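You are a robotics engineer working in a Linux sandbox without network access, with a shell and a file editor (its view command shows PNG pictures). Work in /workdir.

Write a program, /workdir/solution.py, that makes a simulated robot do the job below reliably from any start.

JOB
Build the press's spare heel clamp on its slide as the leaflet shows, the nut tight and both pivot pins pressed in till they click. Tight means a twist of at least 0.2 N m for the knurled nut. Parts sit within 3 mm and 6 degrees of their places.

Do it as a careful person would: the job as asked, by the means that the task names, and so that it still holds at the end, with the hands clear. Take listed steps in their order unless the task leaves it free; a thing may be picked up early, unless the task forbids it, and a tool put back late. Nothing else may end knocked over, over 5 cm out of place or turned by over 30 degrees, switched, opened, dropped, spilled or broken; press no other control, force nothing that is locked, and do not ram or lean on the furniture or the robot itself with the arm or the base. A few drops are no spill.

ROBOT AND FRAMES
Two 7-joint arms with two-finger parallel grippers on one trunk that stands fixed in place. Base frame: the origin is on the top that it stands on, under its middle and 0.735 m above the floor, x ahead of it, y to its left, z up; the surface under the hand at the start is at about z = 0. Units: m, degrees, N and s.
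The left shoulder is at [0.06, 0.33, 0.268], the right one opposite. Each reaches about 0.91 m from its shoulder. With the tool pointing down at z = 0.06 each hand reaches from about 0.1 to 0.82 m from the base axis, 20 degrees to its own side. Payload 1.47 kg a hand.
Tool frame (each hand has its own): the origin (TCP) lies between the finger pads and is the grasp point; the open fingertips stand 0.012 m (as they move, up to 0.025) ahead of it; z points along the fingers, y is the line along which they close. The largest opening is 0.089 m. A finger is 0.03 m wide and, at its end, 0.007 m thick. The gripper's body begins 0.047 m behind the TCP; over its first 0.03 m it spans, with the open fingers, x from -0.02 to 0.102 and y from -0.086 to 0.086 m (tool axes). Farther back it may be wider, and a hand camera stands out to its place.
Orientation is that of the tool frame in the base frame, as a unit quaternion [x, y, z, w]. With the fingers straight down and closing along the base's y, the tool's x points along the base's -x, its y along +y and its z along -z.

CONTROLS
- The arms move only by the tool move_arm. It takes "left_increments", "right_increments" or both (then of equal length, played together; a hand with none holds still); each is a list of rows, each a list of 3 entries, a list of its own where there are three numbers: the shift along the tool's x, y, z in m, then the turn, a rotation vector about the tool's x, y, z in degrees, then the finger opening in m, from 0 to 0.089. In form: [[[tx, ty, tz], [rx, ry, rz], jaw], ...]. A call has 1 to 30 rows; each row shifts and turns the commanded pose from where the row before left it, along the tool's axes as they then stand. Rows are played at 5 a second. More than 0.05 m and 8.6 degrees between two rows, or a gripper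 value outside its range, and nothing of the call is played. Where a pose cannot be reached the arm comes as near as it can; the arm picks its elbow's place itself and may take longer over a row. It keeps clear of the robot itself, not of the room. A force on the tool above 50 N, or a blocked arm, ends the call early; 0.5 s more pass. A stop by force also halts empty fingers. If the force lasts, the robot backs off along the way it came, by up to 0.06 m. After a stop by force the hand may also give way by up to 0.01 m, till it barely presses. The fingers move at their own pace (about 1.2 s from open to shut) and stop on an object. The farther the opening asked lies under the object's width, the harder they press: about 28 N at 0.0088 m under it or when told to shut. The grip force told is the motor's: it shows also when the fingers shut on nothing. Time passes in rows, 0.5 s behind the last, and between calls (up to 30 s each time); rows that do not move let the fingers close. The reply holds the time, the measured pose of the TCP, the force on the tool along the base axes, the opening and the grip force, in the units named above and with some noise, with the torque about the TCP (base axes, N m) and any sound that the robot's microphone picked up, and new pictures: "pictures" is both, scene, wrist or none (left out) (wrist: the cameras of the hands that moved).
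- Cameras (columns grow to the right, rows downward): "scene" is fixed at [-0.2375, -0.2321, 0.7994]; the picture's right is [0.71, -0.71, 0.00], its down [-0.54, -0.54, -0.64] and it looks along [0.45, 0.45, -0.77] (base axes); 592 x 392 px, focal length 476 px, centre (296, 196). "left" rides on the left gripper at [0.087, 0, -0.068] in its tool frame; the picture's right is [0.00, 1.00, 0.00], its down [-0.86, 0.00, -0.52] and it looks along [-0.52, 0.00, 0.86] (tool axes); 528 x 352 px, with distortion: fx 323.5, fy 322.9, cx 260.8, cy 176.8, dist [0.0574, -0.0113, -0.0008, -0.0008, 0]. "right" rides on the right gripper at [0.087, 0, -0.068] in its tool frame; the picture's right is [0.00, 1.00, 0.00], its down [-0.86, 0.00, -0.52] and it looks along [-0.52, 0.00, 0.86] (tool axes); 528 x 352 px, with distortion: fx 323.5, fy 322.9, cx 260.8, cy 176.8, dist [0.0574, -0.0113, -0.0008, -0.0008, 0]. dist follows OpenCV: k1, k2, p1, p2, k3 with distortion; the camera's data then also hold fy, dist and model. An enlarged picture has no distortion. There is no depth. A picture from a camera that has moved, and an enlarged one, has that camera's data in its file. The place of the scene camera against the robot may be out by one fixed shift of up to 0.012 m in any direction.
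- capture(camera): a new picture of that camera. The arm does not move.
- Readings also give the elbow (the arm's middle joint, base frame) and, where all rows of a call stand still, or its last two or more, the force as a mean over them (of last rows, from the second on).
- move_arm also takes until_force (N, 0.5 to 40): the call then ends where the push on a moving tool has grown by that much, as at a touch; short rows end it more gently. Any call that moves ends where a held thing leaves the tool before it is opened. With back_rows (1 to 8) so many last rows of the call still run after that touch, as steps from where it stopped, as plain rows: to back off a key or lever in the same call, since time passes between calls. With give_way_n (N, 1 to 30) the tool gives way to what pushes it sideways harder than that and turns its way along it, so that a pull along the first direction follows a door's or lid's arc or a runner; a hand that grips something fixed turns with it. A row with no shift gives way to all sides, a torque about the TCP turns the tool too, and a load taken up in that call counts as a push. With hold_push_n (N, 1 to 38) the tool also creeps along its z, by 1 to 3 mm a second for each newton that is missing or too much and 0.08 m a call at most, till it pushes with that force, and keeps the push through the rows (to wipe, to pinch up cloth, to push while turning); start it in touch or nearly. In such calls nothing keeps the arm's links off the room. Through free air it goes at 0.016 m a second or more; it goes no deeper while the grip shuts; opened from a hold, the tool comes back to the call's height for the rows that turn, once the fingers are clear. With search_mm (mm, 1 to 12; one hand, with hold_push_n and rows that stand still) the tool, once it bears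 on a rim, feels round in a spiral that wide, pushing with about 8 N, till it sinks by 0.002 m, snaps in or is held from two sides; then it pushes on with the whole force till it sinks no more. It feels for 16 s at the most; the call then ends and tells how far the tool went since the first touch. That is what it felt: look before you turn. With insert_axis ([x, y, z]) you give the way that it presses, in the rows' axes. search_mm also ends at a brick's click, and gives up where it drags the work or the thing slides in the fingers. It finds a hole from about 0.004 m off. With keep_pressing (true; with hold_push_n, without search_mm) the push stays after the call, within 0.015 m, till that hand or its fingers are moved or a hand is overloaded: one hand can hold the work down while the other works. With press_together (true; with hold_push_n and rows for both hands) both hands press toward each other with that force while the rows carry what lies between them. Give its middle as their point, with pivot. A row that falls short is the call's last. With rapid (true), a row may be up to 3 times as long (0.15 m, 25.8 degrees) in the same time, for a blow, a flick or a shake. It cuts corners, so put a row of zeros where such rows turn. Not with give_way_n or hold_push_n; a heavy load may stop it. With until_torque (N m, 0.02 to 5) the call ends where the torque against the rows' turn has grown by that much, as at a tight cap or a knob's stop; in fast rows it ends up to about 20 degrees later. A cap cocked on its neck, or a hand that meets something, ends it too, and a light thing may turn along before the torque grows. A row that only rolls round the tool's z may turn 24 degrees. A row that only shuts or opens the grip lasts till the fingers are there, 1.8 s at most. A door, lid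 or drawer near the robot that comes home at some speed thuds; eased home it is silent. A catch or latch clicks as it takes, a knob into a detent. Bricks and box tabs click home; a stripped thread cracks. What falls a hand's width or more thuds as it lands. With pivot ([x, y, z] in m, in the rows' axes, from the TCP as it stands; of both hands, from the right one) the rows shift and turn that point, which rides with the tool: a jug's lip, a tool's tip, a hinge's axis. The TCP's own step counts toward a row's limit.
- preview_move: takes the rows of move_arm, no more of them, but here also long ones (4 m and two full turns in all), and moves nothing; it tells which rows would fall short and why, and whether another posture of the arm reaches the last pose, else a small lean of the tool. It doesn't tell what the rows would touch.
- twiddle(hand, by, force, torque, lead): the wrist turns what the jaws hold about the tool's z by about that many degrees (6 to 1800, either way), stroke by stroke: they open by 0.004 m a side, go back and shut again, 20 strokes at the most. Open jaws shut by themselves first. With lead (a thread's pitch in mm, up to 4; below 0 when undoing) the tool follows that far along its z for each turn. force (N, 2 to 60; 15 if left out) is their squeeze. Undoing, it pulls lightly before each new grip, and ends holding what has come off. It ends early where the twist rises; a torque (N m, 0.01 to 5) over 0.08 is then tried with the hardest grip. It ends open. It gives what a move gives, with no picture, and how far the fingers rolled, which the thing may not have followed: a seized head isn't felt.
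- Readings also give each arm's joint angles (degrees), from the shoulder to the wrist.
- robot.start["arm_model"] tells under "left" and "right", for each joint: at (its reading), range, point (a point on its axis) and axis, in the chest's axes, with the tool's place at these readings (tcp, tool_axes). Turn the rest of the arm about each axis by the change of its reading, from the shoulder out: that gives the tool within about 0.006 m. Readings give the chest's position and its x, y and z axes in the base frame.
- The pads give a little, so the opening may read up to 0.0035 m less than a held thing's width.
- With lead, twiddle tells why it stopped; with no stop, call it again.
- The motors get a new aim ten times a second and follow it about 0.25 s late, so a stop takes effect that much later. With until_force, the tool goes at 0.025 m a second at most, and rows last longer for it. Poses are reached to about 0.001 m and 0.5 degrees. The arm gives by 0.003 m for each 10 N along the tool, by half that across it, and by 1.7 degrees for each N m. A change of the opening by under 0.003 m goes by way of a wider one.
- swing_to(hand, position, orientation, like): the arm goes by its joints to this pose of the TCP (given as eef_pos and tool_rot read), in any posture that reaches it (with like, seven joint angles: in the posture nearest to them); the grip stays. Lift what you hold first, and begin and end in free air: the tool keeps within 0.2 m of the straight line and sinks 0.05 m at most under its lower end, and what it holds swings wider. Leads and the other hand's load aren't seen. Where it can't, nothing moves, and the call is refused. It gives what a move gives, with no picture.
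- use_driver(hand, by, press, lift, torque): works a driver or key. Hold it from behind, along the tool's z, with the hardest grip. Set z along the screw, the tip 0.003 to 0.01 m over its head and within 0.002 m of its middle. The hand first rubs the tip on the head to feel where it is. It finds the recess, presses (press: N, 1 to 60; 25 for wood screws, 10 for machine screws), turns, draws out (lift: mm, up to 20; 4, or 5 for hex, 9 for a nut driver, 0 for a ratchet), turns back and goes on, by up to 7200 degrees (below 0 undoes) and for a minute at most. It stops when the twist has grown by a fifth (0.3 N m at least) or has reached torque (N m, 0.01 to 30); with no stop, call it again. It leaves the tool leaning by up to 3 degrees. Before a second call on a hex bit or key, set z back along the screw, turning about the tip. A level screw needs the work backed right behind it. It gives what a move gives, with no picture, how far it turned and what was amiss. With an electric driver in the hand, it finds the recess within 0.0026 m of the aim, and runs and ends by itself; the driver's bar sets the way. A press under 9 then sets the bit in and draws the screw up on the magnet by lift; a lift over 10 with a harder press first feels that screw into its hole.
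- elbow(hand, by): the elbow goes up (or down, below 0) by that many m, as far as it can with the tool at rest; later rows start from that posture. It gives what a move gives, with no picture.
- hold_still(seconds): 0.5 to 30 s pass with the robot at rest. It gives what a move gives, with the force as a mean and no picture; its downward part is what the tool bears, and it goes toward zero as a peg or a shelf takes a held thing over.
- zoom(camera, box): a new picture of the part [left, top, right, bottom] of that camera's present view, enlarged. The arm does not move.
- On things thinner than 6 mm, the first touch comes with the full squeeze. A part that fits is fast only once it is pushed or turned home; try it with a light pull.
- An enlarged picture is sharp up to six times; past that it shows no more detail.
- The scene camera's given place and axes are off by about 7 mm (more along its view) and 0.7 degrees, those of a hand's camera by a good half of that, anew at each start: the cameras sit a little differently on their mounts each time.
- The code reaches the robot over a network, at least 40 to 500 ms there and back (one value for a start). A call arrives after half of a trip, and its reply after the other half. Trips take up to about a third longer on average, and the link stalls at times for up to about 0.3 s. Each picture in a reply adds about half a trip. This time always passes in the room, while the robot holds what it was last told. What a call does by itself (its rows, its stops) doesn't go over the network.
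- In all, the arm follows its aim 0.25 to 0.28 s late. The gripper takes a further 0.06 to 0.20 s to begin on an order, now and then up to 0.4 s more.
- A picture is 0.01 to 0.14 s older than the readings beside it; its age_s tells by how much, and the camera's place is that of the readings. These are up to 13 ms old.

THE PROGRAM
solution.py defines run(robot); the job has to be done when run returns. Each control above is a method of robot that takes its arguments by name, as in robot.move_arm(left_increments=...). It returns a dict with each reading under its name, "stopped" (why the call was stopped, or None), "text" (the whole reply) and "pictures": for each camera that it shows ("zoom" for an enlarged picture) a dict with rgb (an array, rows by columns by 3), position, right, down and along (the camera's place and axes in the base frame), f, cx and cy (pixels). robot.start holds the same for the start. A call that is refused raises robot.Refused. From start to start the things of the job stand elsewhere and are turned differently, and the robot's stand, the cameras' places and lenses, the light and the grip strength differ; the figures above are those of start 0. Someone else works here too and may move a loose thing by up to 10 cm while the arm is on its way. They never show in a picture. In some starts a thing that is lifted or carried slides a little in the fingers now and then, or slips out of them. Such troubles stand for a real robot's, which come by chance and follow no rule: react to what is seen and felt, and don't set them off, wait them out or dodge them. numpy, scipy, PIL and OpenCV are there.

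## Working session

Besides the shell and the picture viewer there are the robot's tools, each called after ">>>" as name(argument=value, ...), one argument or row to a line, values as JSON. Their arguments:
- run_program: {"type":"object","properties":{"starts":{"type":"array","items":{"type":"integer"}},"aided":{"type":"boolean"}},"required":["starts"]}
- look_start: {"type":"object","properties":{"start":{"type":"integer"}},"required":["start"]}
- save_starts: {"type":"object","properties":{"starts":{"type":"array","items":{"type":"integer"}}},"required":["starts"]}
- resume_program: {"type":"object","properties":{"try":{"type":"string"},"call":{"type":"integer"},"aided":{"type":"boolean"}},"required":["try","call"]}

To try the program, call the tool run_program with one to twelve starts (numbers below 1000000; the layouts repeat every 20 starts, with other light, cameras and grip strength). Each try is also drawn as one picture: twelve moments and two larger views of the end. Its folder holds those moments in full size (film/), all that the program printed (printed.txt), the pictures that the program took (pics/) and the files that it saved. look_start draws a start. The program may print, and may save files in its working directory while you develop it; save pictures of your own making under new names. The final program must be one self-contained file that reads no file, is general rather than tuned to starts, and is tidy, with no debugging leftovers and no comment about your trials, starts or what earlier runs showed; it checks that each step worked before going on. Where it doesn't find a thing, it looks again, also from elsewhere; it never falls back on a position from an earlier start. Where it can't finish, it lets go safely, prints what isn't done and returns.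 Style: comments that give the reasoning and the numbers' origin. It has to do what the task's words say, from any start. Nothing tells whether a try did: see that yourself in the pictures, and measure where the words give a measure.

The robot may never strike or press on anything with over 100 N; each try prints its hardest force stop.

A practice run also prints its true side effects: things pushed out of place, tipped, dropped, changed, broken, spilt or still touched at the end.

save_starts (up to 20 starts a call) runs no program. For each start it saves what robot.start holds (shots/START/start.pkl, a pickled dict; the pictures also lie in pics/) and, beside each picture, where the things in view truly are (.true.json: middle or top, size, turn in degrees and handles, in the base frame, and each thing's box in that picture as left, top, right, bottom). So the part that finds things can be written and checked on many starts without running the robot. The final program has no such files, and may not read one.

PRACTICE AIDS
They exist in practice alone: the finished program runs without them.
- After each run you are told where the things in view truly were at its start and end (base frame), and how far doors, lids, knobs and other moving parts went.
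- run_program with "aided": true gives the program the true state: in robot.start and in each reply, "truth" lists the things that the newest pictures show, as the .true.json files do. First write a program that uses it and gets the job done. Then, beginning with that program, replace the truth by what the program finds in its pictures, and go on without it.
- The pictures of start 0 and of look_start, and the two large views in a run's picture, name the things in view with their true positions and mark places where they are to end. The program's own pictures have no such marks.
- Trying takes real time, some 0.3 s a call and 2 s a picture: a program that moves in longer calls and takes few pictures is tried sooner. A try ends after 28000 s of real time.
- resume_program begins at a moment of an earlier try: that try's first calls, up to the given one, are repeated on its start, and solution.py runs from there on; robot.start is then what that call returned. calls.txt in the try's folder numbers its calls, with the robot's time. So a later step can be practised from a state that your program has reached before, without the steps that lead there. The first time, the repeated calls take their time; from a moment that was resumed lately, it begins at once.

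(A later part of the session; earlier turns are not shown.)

```bash
cd /workdir && cat src/e_motion.py src/f_parts.py
```

```text
# ---------------------------------------------------------------- moving

class Setback(Exception):
    """A step did not go as planned; it may be tried again."""


class Stuck(Exception):
    """The job cannot go on."""


@functools.lru_cache(maxsize=None)
def hand_points(width, margin):
    """Points over the gripper's undersides and flanks, widened sideways by the margin."""
    points = []
    for k, (x0, x1, y0, y1, z0, z1) in enumerate(hand_boxes(width)):
        step, grow, sink = (4.5, margin, 0) if k < 4 else (8, margin, 1) if k < 10 else (22, margin + 6, 6)
        x, y = (np.linspace(a - grow, b + grow, int((b - a + 2 * grow) / step) + 2) for a, b in ((x0, x1), (y0, y1)))
        points += itertools.product(x, y, [z1 + sink] if k < 10 else [z1 + sink, (z0 + z1) / 2, z0])
    return np.array(points)


class Bench:
    """What is known to stand where: name -> (solid, pose)."""

    def __init__(self):
        self.things = {"trunk": (TRUNK, flat())}
        for side, shoulder in SHOULDER.items():
            self.things[side + " base"] = (ARM_BASE, flat(*shoulder[:2]))

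    def touches(self, points, but=(), berth=0, only=None):
        """Is any point inside a thing? With a berth, the low things count as boxes that much wider all round."""
        for name, (solid, T) in self.things.items():
            if name not in but and name in (only or self.things):
                local, (low, high) = carry(inv(T), points), solid.bounds
                grow = berth if high[2] < 100 else 0
                near = ((local > low - (grow, grow, 0)) & (local < high + (grow, grow, 0))).all(1)
                if near.any() and (grow or solid.contains(local[near]).any()):
                    return True
        return False

    def around(self, name, T=None):
        """The things near enough to the named one to hide some of it."""
        place = (self.things[name][1] if T is None else T)[:2, 3]
        return [(solid, T) for other, (solid, T) in self.things.items()
                if other not in (name, "wall", "leaflet") and norm(T[:2, 3] - place) < 200]

    def clearance(self, T, width, but=()):
        """Roughly how much room the gripper has at the pose T: 0 if it would touch something."""
        if carry(T, hand_points(width, -1.5))[:, 2].min() < 0.5:
            return 0
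        for margin in (12, 8, 5, 3, 1.5):
            if not self.touches(carry(T, hand_points(width, margin)), but):
                return margin
        return 0


class Linkage:
    """One arm's joints, from the robot's arm model: foretells the postures that the arm takes along a path."""

    # Balls round the upper arm (3), the forearm (4), the wrist (2), the gripper (2) and the camera.
    RADII = np.array([75, 75, 85, 70, 60, 60, 65, 55, 55, 65, 75, 35])

    def __init__(self, model, chest):
        self.zero, self.limits = np.array(model["at"]), np.array(model["range"])
        self.axes, self.points = np.array(model["axis"]), 1000 * np.array(model["point"]) + chest
        self.tool = pose(1000 * np.array(model["tcp"]) + chest)
        self.tool[:3, :3] = Rotation.from_matrix(np.transpose(model["tool_axes"])).as_matrix()

    def forward(self, joints):
        """The tool's pose, and each joint's axis and a point on it."""
        T, axes, points = np.eye(4), [], []
        for axis, point, angle in zip(self.axes, self.points, joints - self.zero):
            axes.append(T[:3, :3] @ axis)
            points.append(carry(T, point))
            turn = pose(turn=axis * angle)
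            turn[:3, 3] = point - turn[:3, :3] @ point
            T = T @ turn
        return T @ self.tool, np.array(axes), np.array(points)

    def jacobian(self, joints):
        T, axes, points = self.forward(joints)
        return T, np.vstack([np.cross(axes, T[:3, 3] - points).T / 1000, axes.T])

    def step_to(self, joints, goal):
        """The posture that reaches a nearby goal with the least turning, as the robot picks it; None if none does."""
        for _ in range(10):
            T, jacobian = self.jacobian(joints)
            miss = np.r_[(goal[:3, 3] - T[:3, 3]) / 1000, np.radians(turn_of(goal @ inv(T)))]
            if norm(miss) < 0.001:
                return joints
            change = np.degrees(np.linalg.pinv(jacobian) @ miss)
            free = ~(((joints <= self.limits[:, 0]) & (change < 0)) | ((joints >= self.limits[:, 1]) & (change > 0)))
            if not free.all():
                change = np.degrees(np.linalg.pinv(jacobian * free) @ miss)
            joints = np.clip(joints + change / max(1, np.abs(change).max() / 20), *self.limits.T)
        return None

    def at_limit(self, joints):
        return bool(((joints < self.limits[:, 0] + 1) | (joints > self.limits[:, 1] - 1)).any() or abs(joints[6]) > 168)

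    def raising_elbow(self, joints):
        """The postures through which the elbow gets to its highest while the tool stays."""
        goal, postures = self.forward(joints)[0], [joints]
        for _ in range(60):
            swivel = 5 * np.linalg.svd(self.jacobian(postures[-1])[1])[2][-1]
            tries = [self.step_to(postures[-1] + sign * swivel, goal) for sign in (-1, 1)]
            best = max([postures[-1]] + [q for q in tries if q is not None and not self.at_limit(q)], key=self.elbow_height)
            if self.elbow_height(best) < self.elbow_height(postures[-1]) + 0.5:
                break
            postures.append(best)
        return postures

    def elbow_height(self, joints):
        return self.forward(joints)[2][3, 2]

    def balls(self, joints):
        T, axes, (shoulder, _, upper, elbow, wrist, _, _) = self.forward(joints)
        toward_elbow = axes[4] * np.sign(axes[4] @ (elbow - wrist))
        return np.vstack([shoulder + np.outer([0.45, 0.8], upper - shoulder), elbow,
                          wrist + np.outer([310, 210, 105, 0], toward_elbow),
                          carry(T, [(0, 0, -260), (0, 0, -190), (0, 0, -120), (0, 0, -45), (90, 0, -80)])])


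class Hand:
    """One arm. Rows act on the commanded pose, which the robot does not report, so it is tracked here as `aim`."""

    SCATTER = 0.6  # the joints settle in steps of about 0.15 degrees: the tool stands this far from its aim

    def __init__(self, robot, side):
        self.robot, self.side, self.shoulder = robot, side, SHOULDER[side]
        self.jaw, self.mount_error, self.parked, self.clicks = 89, None, False, 0
        self.held = None  # the pose of the part in the jaws, in the tool's frame
        self.linkage = Linkage(robot.start["arm_model"][side], 1000 * np.array(robot.start["chest position"]))
        self.lens = robot.start["pictures"][side]
        self.read(robot.start)
        self.reset_aim()

    def read(self, reply):
        self.reply = reply
        self.T = pose(1000 * np.array(reply[self.side + "_eef_pos"]))
        self.T[:3, :3] = Rotation.from_quat(reply[self.side + "_tool_rot"]).as_matrix()
        self.width = 1000 * np.float64(reply[self.side + "_width"])
        self.force = np.array(reply[self.side + "_wrist_force"])
        self.moment = np.array(reply[self.side + "_moment"])
        self.joints = np.array(reply[self.side + "_joint angles"])
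        self.clicks += "snap" in reply["text"] or "click" in reply["text"]

    def reset_aim(self):
        self.aim, self.doubt, self.turn_samples = self.T.copy(), self.SCATTER ** 2, 1

    def correct_aim(self, travel):
        """Averages the scattered readings into the aim (a scalar Kalman filter); only valid without load."""
        self.doubt += (0.003 * travel) ** 2 + 0.01
        gain = self.doubt / (self.doubt + self.SCATTER ** 2)
        self.doubt *= 1 - gain
        self.turn_samples = min(self.turn_samples + 1, 5)
        miss = inv(self.aim) @ self.T
        self.aim = self.aim @ pose(gain * miss[:3, 3], turn_of(miss) / self.turn_samples)

    def rows(self, poses, jaws):
        steps = [inv(a) @ b for a, b in zip([self.aim] + poses, poses)]
        return {self.side + "_increments": [[np.round(step[:3, 3] / 1000, 7).tolist(), np.round(turn_of(step), 5).tolist(),
                                             float(jaw) / 1000] for step, jaw in zip(steps, jaws)]}

    def play(self, poses, jaws=None, **options):
        """Moves through the poses, one a row. Returns whether a stop that was asked for ended the move."""
        jaws = [self.jaw] * len(poses) if jaws is None else jaws
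        for k in range(0, len(poses), 30):
            start, end = self.aim, poses[k:k + 30][-1]
            self.read(self.robot.move_arm(**self.rows(poses[k:k + 30], jaws[k:k + 30]), **options))
            self.jaw = jaws[k:k + 30][-1]
            stopped = self.reply["stopped"] or ""
            miss, travel = inv(end) @ self.T, norm(end[:3, 3] - start[:3, 3])
            # An aim that is turned by 1 degree leads astray by 2 % of the way.
            astray = norm(miss[:3, 3]) > 5 + 2 * self.doubt ** 0.5 + 0.02 * travel or norm(turn_of(miss)) > 2.5
            if stopped or astray or "hold_push_n" in options:
                self.reset_aim()
                if not stopped:  # a search that runs out leaves the aim on its spiral, and the arm sprung by 0.4 a newton
                    self.aim[:3, 3] -= 0.4 * self.force
                    self.doubt += options.get("search_mm", 0) ** 2
            else:
                self.aim = end.copy()
                if norm(self.force[:2]) < 2.5 and self.force[2] < 2:
                    self.correct_aim(travel)
            if "left the tool" in stopped:
                raise Setback("it slipped out of the fingers")
            if stopped and options:
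                return True
            if stopped or (astray and not options):
                raise Setback(f"the {self.side} hand did not get to its goal {stopped}")
        return False

    def line(self, goal, step, **options):
        """Straight to the goal in rows of at most `step`."""
        change = inv(self.aim) @ goal
        count = int(max(norm(change[:3, 3]) / step, norm(turn_of(change)) / 5)) + 1
        return self.play([self.aim @ pose(s * change[:3, 3], s * turn_of(change))
                          for s in np.arange(1, count + 1) / count], **options)

    def rise(self, by, step=10, **options):
        return self.line(flat(z=by) @ self.aim, step, **options)

    def grip(self, width):
        self.play([self.aim], [width])

    def holds_twist(self, by, torque):
        """Turns what lies between the jaws with the hardest grip. Did the twist rise to that torque (N m)?"""
        self.read(self.robot.twiddle(hand=self.side, by=by, force=40, torque=torque, lead=1.25))
        self.reset_aim()
        return "torque asked" in (self.reply["stopped"] or "")

    def polar(self, T):
        """A pose as azimuth, radius and height about the shoulder, yaw against the azimuth, and lean (2 numbers).

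        Joint 7 ends where that yaw is near 180, so paths in these numbers never run into its stop."""
        dx, dy = T[:2, 3] - self.shoulder[:2]
        azimuth, yaw = np.degrees(np.arctan2(dy, dx)), yaw_of(T @ downward())
        lean = turn_of(flat(yaw=-azimuth) @ T @ inv(downward(yaw=yaw - azimuth)))
        return np.r_[azimuth, np.hypot(dx, dy), T[2, 3], wrap(yaw - azimuth), lean[:2]]

    def from_polar(self, q):
        return flat(*self.shoulder[:2], 0, q[0]) @ pose((q[1], 0, q[2]), (q[4], q[5], 0)) @ downward(yaw=q[3])

    def sweep(self, start, goal, step=40.0, turn=8.0):
        """Poses on an arc round the shoulder from start (left out) to goal."""
        a, b = self.polar(start), self.polar(goal)
        d = b - a
        way = norm([np.radians(d[0]) * max(a[1], b[1]), d[1], d[2]])
        leaning = norm(d[4:]) + abs(np.radians(d[0])) * max(norm(a[4:]), norm(b[4:]))
        count = int(max(way / step, (abs(d[0] + d[3]) + leaning) / turn)) + 1
        return [self.from_polar(a + d * k / count) for k in range(1, count + 1)]

    def strain(self, T):
        """A cost for an awkward pose: the arm folded (limit 135) or stretched (limit 648), joint 7 near its end,
        or the wrist near the other arm's shoulder."""
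        flange = carry(T, (0, 0, -247)) - self.shoulder  # joint 6 lies 247 behind the TCP and 76 aside
        outward = unit(flange * (1, 1, 0))
        stretch = norm(flange - 76 * unit(outward - T[:3, 2] * (outward @ T[:3, 2])))
        twist = abs(self.polar(T)[3])
        gap = norm(flange[:2] + (0, 2 * self.shoulder[1]))
        if stretch > 640 or twist > 165 or gap < 200 or T[2, 2] > -0.3:
            return np.inf
        return (max(0, 150 - stretch) / 15 + max(0, stretch - 400) / 150 + max(0, twist - 125) / 12 + twist / 400
                + max(0, 280 - gap) / 20)

    def reaches(self, goals):
        """Asks the robot whether it can go through these poses."""
        poses = []
        for goal in goals:
            poses += self.sweep(poses[-1] if poses else self.aim, goal, 150, 60)
        try:
            return "every row is in reach" in self.robot.preview_move(**self.rows(poses, [self.jaw] * len(poses)))["text"]
        except self.robot.Refused:
            return False

    def look(self, at=None):
        """A picture from this hand's camera, enlarged round the given points if there are any."""
        size = np.array(self.lens["rgb"].shape[1::-1])
        low, high = np.zeros(2), size
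        if at is not None:
            local = carry(inv(self.T @ CAMERA_MOUNT @ (flat() if self.mount_error is None else self.mount_error)), at)
            pixels = local[:, :2] / np.maximum(local[:, 2:], 1) * self.lens["f"] + (self.lens["cx"], self.lens["cy"])
            half = size * np.clip((np.ptp(pixels, axis=0) / size).max(), 0.25, 1) / 2
            centre = np.clip((pixels.min(0) + pixels.max(0)) / 2, half, size - half)
            low, high = centre - half, centre + half
        reply = self.robot.zoom(camera=self.side, box=[int(round(v)) for v in (*low, *high)])
        return View(reply["pictures"]["zoom"], self.mount_error, self.T, self.width)


CAMERA_MOUNT = pose((86.5, 0, -68), (0, -31.13, 0)) @ flat(yaw=90)  # columns: right, down, along in tool axes
# ---------------------------------------------------------------- the leaflet's steps

@dataclasses.dataclass(eq=False)
class Grasp:
    tips: np.ndarray  # the tool's frame, moved to the fingertips, in the part's frame
    width: float      # between the shut jaws
    cost: float
    short: float = 0  # the fingers keep the part this far above its seat; it slides the rest of the way
    drags: bool = False  # for sliding the part, not for lifting it
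    presses: bool = False  # the open fingertips only bear on the part's top
    taker: "Grasp" = None  # for a part that lies on its back: how the other hand takes it over

    @property
    def tool(self):
        return self.tips @ flat(z=-fingertip(self.width))


@dataclasses.dataclass(eq=False)
class Part:
    name: str
    solid: Solid
    colour: str
    seat: np.ndarray  # its pose on the slide
    symmetry: int     # the turn about its z that leaves it the same; 0 for round parts
    depth: float      # how far above its seat it first meets its stud, boss or hole
    grasps: list
    spare_grasps: list = ()  # good for moving it about, not for seating it
    truing: list = ()  # grasps for bringing it to the middle of its play
    falls: float = 2.5  # from this height it drops onto its seat by itself
    proud: float = 0  # how far above its seat it rests till it is screwed or pressed down
    wide_berth: tuple = (0, 0, 0)  # sideways offset on the way down, to pass the band's wall
    last_seen: np.ndarray = None   # where to begin the search for it after a setback

    @property
    def is_pin(self):
        return self.solid in (LAST_PIN, PIVOT_PIN)

    @property
    def proof(self):
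        """The share of its edges that a picture must bear out. Glints on bright steel hide many of them."""
        return 0.52 if self.colour == "steel" else 0.62

    @property
    def upright(self):
        return turned(flat(), self.symmetry) if self.symmetry else [flat(z=-self.solid.bounds[0][2])]

    @property
    def lies(self):
        """The ways in which it may come to rest after a fall, each at every heading."""
        if self.symmetry:
            rolls = (90,) if self.solid is TIE_BAR else (90, -90, 180)
            return [self.upright] + [turned(tumbled(self.solid, roll)) for roll in rolls]
        on_head = [[overturned(self.solid)]] if self.solid in (NUT, PIVOT_PIN) else []
        return [self.upright] + on_head + [turned(on_side(self.solid), step=12)]

    @property
    def middle(self):
        return np.mean(self.solid.bounds, axis=0)

    def offset(self, a, b):
        """The least move that takes the part from pose a to one that looks like pose b."""
        return min((b @ flat(yaw=spin) @ inv(a) for spin in range(0, 360, self.symmetry or 1)), key=lambda T: -np.trace(T))

    def is_near(self, a, b, distance, angle):
        move, middle = self.offset(a, b), carry(a, self.middle)
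        return norm(carry(move, middle) - middle) < distance and norm(turn_of(move)) < angle

    def box(self, T, margin):
        low, high = self.solid.bounds
        return carry(T, list(itertools.product(*zip(low - (margin, margin, 0), high + (margin, margin, 0)))))


def on_side(solid):
    """A round part lying on its widest rim, its top toward -x."""
    return pose((0, 0, solid.bounds[1][0]), (0, -90, 0))


def overturned(solid):
    return pose((0, 0, solid.bounds[1][2]), (180, 0, 0))


def tumbled(solid, roll):
    """A flat part rolled about its length by about that much, at rest on the face of its hull nearest to its middle."""
    rolled = pose(turn=(roll, 0, 0))
    outline, z0, z1 = solid.prisms[0][:3]
    moments = cv2.moments(outline.astype(np.float32))
    middle = rolled @ (moments["m10"] / moments["m00"], moments["m01"] / moments["m00"], (z0 + z1) / 2, 1)
    planes = ConvexHull(carry(rolled, solid.points)).equations
    *normal, offset = max(planes[planes[:, 2] < -0.95], key=lambda plane: plane @ middle)
    return pose((0, 0, -offset), np.degrees(np.cross(normal, (0, 0, -1)))) @ rolled


def toppling(solid, roll):
    """A flat part on its edge, leant by 40 toward its underside. From 27 on, all of them fall over when let go."""
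    T = pose(turn=(-np.copysign(40, roll), 0, 0)) @ tumbled(solid, roll)
    return flat(z=-carry(T, solid.points)[:, 2].min()) @ T


def from_above(at, yaw, width, lowest, pitch_cost, cost=0.0):
    """Grasps with the pads' middle line through `at` and the fingers' lowest corner at the height `lowest`.

    They are upright or pitched: a pitched tool gets closer to the arm's own base."""
    grasps = []
    for pitch in (0, -10, 10, -20, 20):
        lean = np.radians(abs(pitch))
        beyond = (at[2] - lowest - 14.5 * np.sin(lean)) / np.cos(lean)  # 14.5: half a fingertip, less its rounding
        tips = downward(*at, yaw) @ pose(turn=(0, pitch, 0)) @ flat(z=beyond)
        grasps.append(Grasp(tips, width, cost + pitch_cost * abs(pitch) / 10))
    return grasps


def from_aslant(x, z, width, short):
    """For a round part on its side: taken 60 off the vertical with the camera on top, it is seated 30 off it."""
    return [Grasp(downward(x, 0, z) @ pose(turn=(0, -30, 0)), width, 10, short)]


def tipping_over(solid, x, z, width):
    """For a round part that stands upside down: it is laid on its side first, from 6 above the bench."""
    return [dataclasses.replace(g, tips=overturned(solid) @ g.tips) for g in from_aslant(x, z, width, 6)]


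def fallen_grasps(solid, sideways, endways):
    """From above, on a round part on its side: (z on its axis, width) across it, (z, width, lowest) along it."""
    radius = solid.bounds[1][0]
    grasps = [g for (z, width), yaw in itertools.product(sideways, (0, 180))
              for g in from_above((-z, 0, radius), yaw, width, 3, 1.0)]
    grasps += [g for (z, width, lowest), aside, yaw in itertools.product(endways, (0, -9, 9), (90, -90))
               for g in from_above((-z, aside, lowest + 5), yaw, width, lowest, 1.0, 1 + abs(aside) / 9)[:1]]
    return [Grasp(inv(on_side(solid)) @ grasp.tips, grasp.width, grasp.cost) for grasp in grasps]


def edge_grasps(solid, *spots):
    """From above, across the thickness of a flat part that stands on either edge, at these x."""
    thickness, grasps = solid.prisms[0][2], []
    for roll, x, yaw in itertools.product((90, -90), spots, (0, 180)):
        lie = tumbled(solid, roll)
        top = carry(lie, solid.points[abs(solid.points[:, 0] - x) < 3])[:, 2].max()
        at = (*carry(lie, (x, 0, thickness / 2))[:2], top - 6)
        grasps += [Grasp(inv(lie) @ g.tips, thickness, g.cost + abs(x - spots[0]) / 20, short=3)
                   for g in from_above(at, yaw, thickness, top - 12, 1.0)]
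    return grasps


def dragging(grasps):
    return [dataclasses.replace(grasp, drags=True) for grasp in grasps]


def on_top(solid, x, y):
    """For a flat part that lies close along something: the fingertips, 30 apart, press on it to slide it clear."""
    top = solid.prisms[0][2]
    return [dataclasses.replace(g, drags=True, presses=True) for aside, yaw in itertools.product((0, -12, 12), (-90, 90))
            for g in from_above((x, y + aside, top), yaw, 30 - GAPE, top, 0, 4 + abs(aside) / 12)[:1]]


def from_below(solid, first, second):
    """Either list of grasps mirrored onto a flat part's underside, with an upright one of the other list as taker."""
    mirror = flat(z=solid.prisms[0][2]) @ np.diag([1, 1, -1, 1])
    return [Grasp(mirror @ g.tips @ np.diag([1, -1, 1, 1]), g.width, g.cost, taker=taker)
            for givers, takers in ((first, second), (second, first)) for g, taker in itertools.product(givers, takers)
            if tilt_of(taker.tips) > 179 and g.tips[:3, 0] @ taker.tips[:3, 0] > 0]


def clamp_parts():
    """The parts in the leaflet's order, steps 2 to 8."""
    def arm(name, colour, side):
        def along(*spots):  # (x, y, slant of the line midway between the flanks, width)
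            return [g for (x, y, slant, width), yaw in itertools.product(spots, (0, 180))
                    for g in from_above((x, y * side, 7), yaw + slant * side, width, 2.2, 1.0, abs(x - 30) / 20)]

        # The flanks taper, so the pads pinch with their rear edges, and the arm droops unless these lie by its centre
        # of mass (x = 13.5). Pads that are pitched far begin to touch it 8 further ahead.
        grasps = [g for g in along((30, -1.8, -3.8, 24.2)) if tilt_of(g.tips) > 165] + along((22, -1.1, -4.5, 26))
        solid = make_arm(side)
        spare = along((4, 0.6, -2, 28)) + edge_grasps(solid, 14, -15, 45)
        spare += from_below(solid, along((-7, 0.7, 0, 28)), along((30, -1.8, -3.8, 24.2)))
        tail = dragging(along((50, -3, -3.7, 22.3), (68, -4.1, -3.7, 21), (85, -5.2, -3.7, 19.7)))
        spare += dragging(along((-22, -0.5, 3.6, 27.5))) + tail + on_top(solid, 14, 0)
        return Part(name, solid, colour, flat(20, 68 * side, 18), 360, 11, grasps, spare, tail, falls=7,
                    wide_berth=(0, 4 * side, 0))

    def pivot_pin(name, side):
        grasps = from_above((0, 0, 9), 0, 17.8, 1, 2.0) + from_aslant(4.6, -2.8, 17.8, 11)
        spare = fallen_grasps(PIVOT_PIN, [(8, 17.8), (0, 17.8), (16, 17.8), (-16, 8)], [(-4, 40, 3)])
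        spare += tipping_over(PIVOT_PIN, 0, 25, 8)
        return Part(name, PIVOT_PIN, "black", flat(20, 68 * side, 30), 0, 24, grasps, spare, proud=3)

    # The band is held by its wall: round the bend, where the inner pad rests on its two edges, or by a leg.
    band = [g for way, yaw in itertools.product((0, -30, 30, -55, 55), (-90, 90))
            for g in from_above((*arc(-61, 0, 34, way, way, 1)[0], 29), way + yaw, 14, 18, 1.0, abs(way) / 100)]
    legs = [[g for yaw in (0, 180) for g in from_above((-77, 36.4 * side, 29), yaw - 1.6 * side, 9.3, 18, 1.0, 1.0)]
            for side in (-1, 1)]
    fallen_band = edge_grasps(BAND, -65, -85) + from_below(BAND, *legs)
    # The bar is held off its middle where the nut would be in the fingers' way.
    bar = [g for x in (0, -24, 24) for yaw in (0, 180) for g in from_above((x, 0, 6), yaw, 19.8, 2.2, 1.2, abs(x) / 60)]
    fallen_bar = edge_grasps(TIE_BAR, 0, -30, 30) + on_top(TIE_BAR, 0, 0)
    nut = from_above((0, 0, 11), 0, 27.3, 4, 1.5) + from_aslant(0, 8, 27.3, 0)
    last_pin = from_above((0, 0, 29), 0, 10, 14.5, 0.6) + from_aslant(0, -1, 27.8, 9)
    fallen_nut = fallen_grasps(NUT, [(11, 27.3)], [(9, 18, 8), (9, 18, 18.5)]) + tipping_over(NUT, -4, 9, 27.3)
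    ring = from_above((0, 0, 7), 0, 35.6, 2.2, 1.0) + from_aslant(-3, 7, 35.6, 3)
    fallen_ring = fallen_grasps(RING, [(6, 35.6)], [(6, 12, 20)])
    fallen_pin = fallen_grasps(LAST_PIN, [(6, 27.8), (-3, 27.8), (15, 27.8), (29, 10), (-16, 9.8)], [(6, 12, 20.5)])
    return [
        Part("height ring", RING, "brass", flat(0, 0, 18), 0, 8, ring, fallen_ring),
        Part("last pin", LAST_PIN, "steel", flat(0, 0, 30), 0, 20, last_pin, fallen_pin),
        Part("heel band", BAND, "orange", flat(71, 0, 18), 360, 26, band + legs[0] + legs[1], fallen_band, legs[0] + legs[1]),
        Part("knurled nut", NUT, "brass", flat(71, 0, 28), 0, 16, nut, fallen_nut, proud=8),
        arm("red arm", "red", 1),
        arm("green arm", "green", -1),
        pivot_pin("red arm's pivot pin", 1),
        pivot_pin("green arm's pivot pin", -1),
        Part("tie bar", TIE_BAR, "brass", flat(108, 0, 30, 90), 180, 15, bar, fallen_bar, dragging(bar)),
    ]
```

```bash
cd /workdir && cat src/g_job.py src/h_finder.py
```

```text
# ---------------------------------------------------------------- the job

HIGH = 330  # a TCP this high clears the leaflet, the tallest thing on the bench
ALL_ROUND = unit(np.array([d for d in itertools.product((-1.0, 0.0, 1.0), repeat=3) if any(d)]))
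# In the slide's frame: the walls behind the bench and at its left end, and the back of the bench to the right of the work,
# where things may be as tall as the leaflet.
WALLS = Solid(100).prism(rounded(505, 1500, -1500, 1500, 1), 0, 2000).prism(rounded(-1500, 520, 945, 1500, 1), 0, 2000)
WALLS.prism(rounded(240, 505, -1500, -330, 1), 0, 265)


class Workplace:
    """Both hands and what they know of the bench: getting about, and finding things."""

    def __init__(self, robot):
        self.robot = robot
        self.hands = [Hand(robot, "left"), Hand(robot, "right")]
        self.bench = Bench()
        self.bench.things["wall"] = (WALLS, flat(220, -365))  # till the slide is found, the arms keep within these
        self.slide = None

    # -- getting about

    def other(self, hand):
        return self.hands[hand is self.hands[0]]

    def collides(self, hand, joints, T, load=None, but=()):
        """Would the arm meet the other arm or the room? With T, the gripper and its load are tested too."""
        other = self.other(hand)
        balls, radii = hand.linkage.balls(joints), Linkage.RADII
        if (norm(balls[:, None] - other.linkage.balls(other.joints)) < radii[:, None] + radii + 15).any():
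            return True
        points = (balls[:9, None] + radii[:9, None, None] * ALL_ROUND).reshape(-1, 3)
        if T is not None:
            own = hand_points(round(max(hand.jaw, hand.width)), 5)
            points = np.vstack([points, carry(T, own if load is None else np.vstack([own, load])) - (0, 0, 10)])
        return self.bench.touches(points, but, berth=13)  # half the step between the poses tested along a path

    def follow(self, hand, joints, poses, strict, gripper=True, load=None, but=()):
        """The posture at the end of the poses, or None if the arm would not get there freely.

        At a joint's end the robot swings the elbow in a way that is hard to foretell; `strict` rules that out."""
        strict = strict and not hand.linkage.at_limit(joints)
        leaving = self.collides(hand, joints, None)  # a posture may begin within the safety margins
        for k, T in enumerate(poses):
            joints = hand.linkage.step_to(joints, T)
            if joints is None or (strict and hand.linkage.at_limit(joints)):
                return None
            if not self.collides(hand, joints, T if gripper else None, load, but):
                leaving = False
            elif not leaving or k >= (2 if strict else 6):
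                return None
        return joints

    def route(self, hand, joints, start, goal, strict, load=None, but=()):
        """Corners of a free way up, across and down to the goal, no higher than needed, and the posture there.

        `load` holds a carried part's points in the tool frame."""
        hang = 0 if load is None else max(0, load[:, 2].max() - 25)
        # At 95 the fingertips pass over the other things on the bench, which stand up to 60 tall.
        lowest = 95 + hang if norm(goal[:2, 3] - start[:2, 3]) > 30 else 0
        for height in sorted({max(h, min(start[2, 3], goal[2, 3])) for h in (lowest, 115 + hang, 170 + hang, 250, HIGH + hang)}):
            above_start, above_goal = (flat(z=max(0, height - T[2, 3])) @ T for T in (start, goal))
            corners, posture = [start], joints
            for corner, across in ((above_start, False), (above_goal, True), (goal, False)):
                if posture is not None and not np.allclose(corners[-1], corner):
                    posture = self.follow(hand, posture, hand.sweep(corners[-1], corner, 25, 14), strict, across, load, but)
                    corners.append(corner)
            if posture is not None:
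                return corners[1:] or [goal], posture
        return None, None

    def try_travel(self, hand, goal, strict=True, load=None, but=()):
        corners, _ = self.route(hand, hand.joints, hand.aim, goal, strict, load, but)
        if corners is None or not hand.reaches(corners):
            return False
        hand.parked = False
        step = 40 if load is None else 22  # a carried part is moved gently
        hand.play([T for a, b in zip([hand.aim] + corners, corners) for T in hand.sweep(a, b, step)] + [goal])
        return True

    def travel(self, hand, goal, load=None, but=()):
        if not any(self.try_travel(hand, goal, strict, load, but) for strict in (True, False)):
            _dump(self, side=hand.side, goal=goal, load=load, but=but)  #D
            raise Setback(f"the {hand.side} hand has no free way")

    def raise_elbow(self, hand):
        """The elbow drifts sideways from move to move; this brings it back up."""
        postures = list(itertools.takewhile(lambda q: not self.collides(hand, q, None), hand.linkage.raising_elbow(hand.joints)))
        if len(postures) > 7:
            rise = hand.linkage.elbow_height(postures[-1]) - hand.linkage.elbow_height(postures[0])
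            with contextlib.suppress(self.robot.Refused):
                hand.read(self.robot.elbow(hand=hand.side, by=round(rise / 1000, 4)))
                hand.reset_aim()

    def park(self, hand):
        """Moves the hand up and to its own side, well clear of the other hand's work."""
        work = np.array([carry(self.slide, (x, y, 0))[:2] for x in (-100, 130) for y in (-230, 0, 200, 400)])
        toward, outward = hand.polar(self.slide @ downward())[0], np.sign(hand.shoulder[1])
        twist = np.clip(hand.polar(hand.aim)[3], -100, 100)
        spots = [hand.from_polar([toward + outward * turn, 410, HIGH, twist, 0, 0]) for turn in range(40, 141, 10)]
        spots.sort(key=lambda T: abs(hand.polar(T)[0] - toward) - min(400, norm(work - T[:2, 3]).min()))
        any(self.try_travel(hand, spot, strict) for strict in (True, False) for spot in spots if abs(hand.polar(spot)[0]) < 110)
        hand.parked = True

    def take_turn(self, hand):
        if not self.other(hand).parked and self.slide is not None:
            self.park(self.other(hand))

    def camera_poses(self, hand, point, distance, slant, twist, aside):
        """(cost, hand, tool pose) for the ways in which the hand can point its camera at the point."""
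        now, across = hand.polar(hand.aim), max(0, 300 - norm((point - self.other(hand).shoulder)[:2])) / 40
        for yaw, off in itertools.product(range(0, 360, 20), (0, 15, 31)):
            T = downward(yaw=yaw) @ pose(turn=(0, 31 - off, 0))
            T[:3, 3] = point - carry(T @ CAMERA_MOUNT, (aside, 0, distance))
            turn = abs(hand.polar(T)[3] - now[3]) / 200 if twist is None else abs(hand.polar(T)[3] - twist) / 25
            # A wrist high over the shoulder throws the elbow far out behind it.
            cramped = max(0, 300 - norm((carry(T, (0, 0, -247)) - hand.shoulder)[:2])) / 100
            cost = hand.strain(T) + abs(off - slant) / 25 + turn + cramped + across + 0.5 * hand.parked
            if cost < np.inf and not self.bench.touches(carry(T, hand_points(89, 9))):
                yield cost, hand, T

    def look_at(self, point, distance, hands=None, slant=10, twist=None, aside=0, span=None):
        """Points a hand camera at the point, about `slant` off the vertical, and returns the hand and its picture.

        With `span`, the picture is enlarged to show just that much all round the point."""
        for further, strict in itertools.product((0, 100), (True, False)):
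            choices = (self.camera_poses(hand, point, distance + further, slant, twist, aside) for hand in hands or self.hands)
            for _, hand, T in cheapest_first(itertools.chain(*choices))[:30]:
                self.take_turn(hand)
                if self.try_travel(hand, T, strict):
                    if hand.width < 80:
                        hand.grip(89)  # takes the fingers out of the picture's middle
                    return hand, hand.look(span and point + span * ALL_ROUND)
        raise Setback("no camera can get to see that spot")

    # -- finding the fixed things

    def find_slide(self):
        """The scene camera suggests places; a hand camera, kept above the leaflet's height, makes sure."""
        for hand in self.hands:
            hand.rise(max(0, HIGH - hand.T[2, 3]), 40)
        lies = turned(flat())
        scene = View(self.robot.start["pictures"]["scene"])
        spots = [carry(T, (33, 0, 18)) for _, T in find(SLIDE, "slate", lies, scene)]
        spots += [np.array([300.0, y, 18]) for y in (100, -350, 250, -120, -600)]
        seen = []
        for spot in spots:
            if any(norm(spot - old) < 100 for old in seen) or not 120 < spot[0] < 600:
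                continue
            seen.append(spot)
            with contextlib.suppress(Setback):
                for _ in range(2):
                    _, view = self.look_at(spot, 440, slant=0)
                    found = find(SLIDE, "slate", lies, view)
                    if not found:
                        break
                    score, T = found[0]
                    if score > 0.62:
                        self.set_slide(T)
                        return [view, scene]
                    spot = carry(T, (33, 0, 18))
        raise Setback("the slide was not found")

    def set_slide(self, T):
        self.slide = resting(T, flat())
        self.bench.things.update(slide=(SLIDE, self.slide), wall=(WALLS, self.slide))

    def find_leaflet(self, view):
        """Places the leaflet by its dark pictures of the finished clamp (43 up, 76 ahead, 101 aside) and its lines."""
        dark = cv2.morphologyEx(view.mask("black").astype(np.uint8), cv2.MORPH_CLOSE, np.ones((5, 5)))
        dark = cv2.morphologyEx(dark, cv2.MORPH_OPEN, np.ones((7, 7)))
        red, green, found = view.mask("red"), view.mask("green"), [(0, None)]
        for contour in cv2.findContours(dark, cv2.RETR_EXTERNAL, cv2.CHAIN_APPROX_SIMPLE)[0]:
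            inside = cv2.fillConvexPoly(np.zeros_like(dark), cv2.convexHull(contour), 1) > 0
            centre = view.on_level(np.argwhere(inside).mean(0)[::-1], 43)
            if 700 < inside.sum() / view.scale(centre) ** 2 < 8000 and min(red[inside].mean(), green[inside].mean()) > 0.01:
                for aside, yaw in itertools.product((-101, 101), range(-30, 31, 6)):
                    T = flat(*centre[:2], 0, yaw_of(self.slide) + yaw) @ flat(76, aside)
                    T = fit(LEAFLET_GRID, T, [view], (12, 9, 6, 4, 3, 2), (50, 50, 5, 1, 1, 30))
                    found.append((support(LEAFLET_GRID, T, view, pixels=1.8), T))
        score, T = max(found, key=lambda entry: entry[0])
        print('leaflet', round(score, 2), T is not None and xyy(T))  #D
        if score > 0.6:
            self.bench.things["leaflet"] = (LEAFLET, T @ flat(-10) @ LEAFLET_UPRIGHT)  # 10 nearer, to be safe
        return score > 0.6

    def calibrate(self, hand):
        """Finds how the camera really sits on the hand, and where the slide is, from five views round it.

        The slide lies now left, now right in the picture: that tells the camera's roll from the slide's heading."""
        views = []
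        twists = [95, 40, 0, -40, -95][::1 if hand.polar(hand.aim)[3] > 0 else -1]
        for twist, distance, slant, aside in zip(twists, (270, 300, 200, 300, 250), (31, 15, 31, 15, 25), (70, -100, 0, 100, -60)):
            with contextlib.suppress(Setback):
                views.append(self.look_at(carry(self.slide, (30, 0, 18)), distance, [hand], slant, twist, aside)[1])
        others = self.bench.around("slide")
        T = fit(SLIDE, self.slide, views, (9, 7, 5, 4, 3, 2, 1.5, 1, 0.8, 0.8), others=others, mount=True)
        if len(views) < 3 or np.median([support(SLIDE, T, view, others) for view in views]) < 0.5:
            raise Setback(f"the {hand.side} camera's views of the slide do not agree")
        hand.mount_error = inv(views[0].stated) @ views[0].camera
        self.set_slide(T)
def settled(solid, T):
    """Takes a fit's small errors in tilt and height out of the pose of a part that rests on the bench or the slide."""
    T = resting(T, flat(z=T[2, 3])) if tilt_of(T) < 3 else T
    if not solid.prisms:
        T = T @ flat(yaw=np.degrees(np.arctan2(T[2, 1], T[2, 0])))  # a round part counts as having its y axis level
    lowest = carry(T, solid.points)[:, 2].min()
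    return flat(z=-lowest if lowest < 2.5 else 18 - lowest if abs(lowest - 18) < 2.5 else 0) @ T


class Finder(Workplace):
    """Keeps track of where the parts are."""

    def __init__(self, robot):
        super().__init__(robot)
        self.parts = clamp_parts()

    def survey(self, retries=2):
        """Notes the slide, the leaflet behind it and the parts that lie on either side of it."""
        try:
            views = self.find_slide()
            further = (self.look_at(carry(self.slide, (150, y, 0)), 440, slant=0)[1] for y in (0, 130, -130))
            if not any(self.find_leaflet(view) for view in itertools.chain(views, further)):
                self.bench.things["leaflet"] = (LEAFLET, self.slide @ flat(260) @ LEAFLET_UPRIGHT)  # at its nearest
            views = views[:1] + [self.look_at(carry(self.slide, (10, y, 0)), 420, slant=0)[1] for y in (290, -180)]
        except (Setback, self.robot.Refused):
            if not retries:
                raise
            return self.survey(retries - 1)
        for view, part in itertools.product(views, self.parts):
            self.sight(part, view)

    def place_of(self, part):
        return self.bench.things.get(part.name, (None, None))[1]

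    def is_spoken_for(self, part, T, view):
        """Is what shows at T another part of that colour, the pin block, or a picture on the leaflet?"""
        alike = [carry(self.place_of(other), other.middle) for other in self.parts
                 if other is not part and other.colour == part.colour and other.name in self.bench.things]
        middle = carry(T, part.middle)
        return (any(norm(np.cross(at - middle, unit(view.eye - middle))) < 15 for at in alike)
                or self.bench.touches(T[None, :3, 3] + (0, 0, 5), only=["pin block"])
                or self.bench.touches(np.linspace(middle, view.eye, 60), only=["leaflet"]))

    def guesses(self, part, view):
        """Lists of poses that the part may have, the likelier kinds first, each with a pose that gives its footing."""
        known = self.place_of(part)
        near, within = (carry(self.slide, (0, 60, 0)), 450) if known is None else (known[:3, 3], 130)
        if known is not None:
            yield known, [fit(part.solid, known, [view], (7, 5, 4), others=self.bench.around(part.name))]
        if part.is_pin:
            for score, block in find(PIN_BLOCK, "wood", turned(flat(), 180), view, near, within + 60)[:1]:
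                if score > 0.75:
                    self.bench.things["pin block"] = (PIN_BLOCK, resting(block, flat()))
                holes = (0,) if part.solid is LAST_PIN else (-52, 52)
                yield flat(z=BLOCK_TOP), [block @ flat(x, 0, BLOCK_TOP) for x in holes]
        else:
            yield flat(), [T for _, T in find(part.solid, part.colour, part.upright, view, near, within)[:3]]

    def sight(self, part, view):
        """Looks in the picture for the part where it was, or standing as it should, and notes where it is."""
        found = [(0, None)]
        for footing, guesses in self.guesses(part, view):
            for T in guesses:
                score, T = refine(part.solid, T, view, others=self.bench.around(part.name, T))
                if not self.is_spoken_for(part, T, view):
                    found = best_first(found + [(score, resting(T, footing))])
            if found[0][0] > 0.75:
                break
        score, T = found[0]
        if score > 0.3: print('  sight', view.k, part.name, round(score, 2), xyy(T)); _mark(view, part.name, T)  #D
        if score > part.proof:
            self.bench.things[part.name] = (part.solid, T)
        return score > part.proof

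    def examine(self, part, guesses, eye):
        """Fits the part to two close pictures from different sides: it may lean on something, or lie on top of it.

        It lies somewhere on the line from the guesses to the eye that saw it."""
        middle, span = carry(guesses[0], part.middle), np.ptp(part.solid.points, axis=0).max() / 2 + 30
        hand, first = self.look_at(middle, 230, slant=10, span=span)
        if hand.mount_error is None:
            self.calibrate(hand)
            first.camera = first.stated @ hand.mount_error
        twist = hand.polar(first.tool)[3]
        views = [first, self.look_at(middle, 230, [hand], 31, twist - np.copysign(90, twist), span=span)[1]]
        if not part.symmetry:  # a turned part looks much the same end for end
            guesses = guesses + [T @ pose(2 * part.middle, (180, 0, 0)) for T in guesses[:2]]
        score, T = fit_askew(part.solid, guesses, eye, views, self.bench.around(part.name, guesses[0]))
        print('  examine', first.k, part.name, round(score, 2), xyy(guesses[0]), xyy(T)); [_mark(v, part.name, T) for v in views]; _dump(self, guesses=guesses, eye=eye, ks=[v.k for v in views])  #D
        if score > part.proof and not self.is_spoken_for(part, T, first):
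            self.bench.things[part.name] = (part.solid, settled(part.solid, T))
        return part.name in self.bench.things

    def suspects(self, part, view):
        """The likeliest spots in the picture at which the part may have come to rest, each as a few poses."""
        found, over_slide = [], carry(self.slide, (33, 0, 0))
        for lies in part.lies:
            found += find(part.solid, part.colour, lies, view)
            for level in (18, 54) if view.shows(view.project(carry(self.slide, SLIDE.points))).any() else ():
                # On the slide, or on the band's rim.
                found += find(part.solid, part.colour, [flat(z=level) @ lie for lie in lies], view, over_slide, 120)
        print('  cands', view.k, [(round(float(s), 2), xyy(T)) for s, T in best_first(found)[:3]]); [_mark(view, part.name, T) for s, T in best_first(found)[:1]]  #D
        poses = [T for score, T in best_first(found) if score > 0.42 and not self.is_spoken_for(part, T, view)]
        while poses:
            spots = np.array([view.on_level(view.project(carry(T, part.middle)), 0) for T in poses])
            together = norm(spots - spots[0]) < 25
            yield list(itertools.compress(poses, together))[:5]
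            poses = list(itertools.compress(poses, ~together))

    def locate(self, part):
        """Looks for the part where it was last seen, then all over the bench, and again from other sides."""
        self.bench.things.pop(part.name, None)
        seat = self.slide @ part.seat
        spots = [carry(self.slide, (x, y, 0)) for x, y in ((10, -180), (30, 0), (10, 290))]
        if part.last_seen is not None:
            spots.insert(0, part.last_seen * (1, 1, 0))
            if norm(carry(seat, part.solid.points)[:, :2] - part.last_seen[:2]).min() < 30:
                with contextlib.suppress(Setback):
                    if self.examine(part, [seat], seat[:3, 3] + (0, 0, 1000)):
                        return
        for twist in (None, 80, -80):
            examined = []
            for spot in spots:
                with contextlib.suppress(Setback):
                    view = self.look_at(spot, 330, slant=10, twist=twist)[1]
                    if part.is_pin and self.sight(part, view):
                        return
                    for guesses in itertools.islice(self.suspects(part, view), 2):
                        if not any(part.is_near(guesses[0], old, 10, 25) for old in examined):
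                            examined.append(guesses[0])
                            if self.examine(part, guesses, view.eye):
                                return
        raise Stuck(f"the {part.name} was not found")
```

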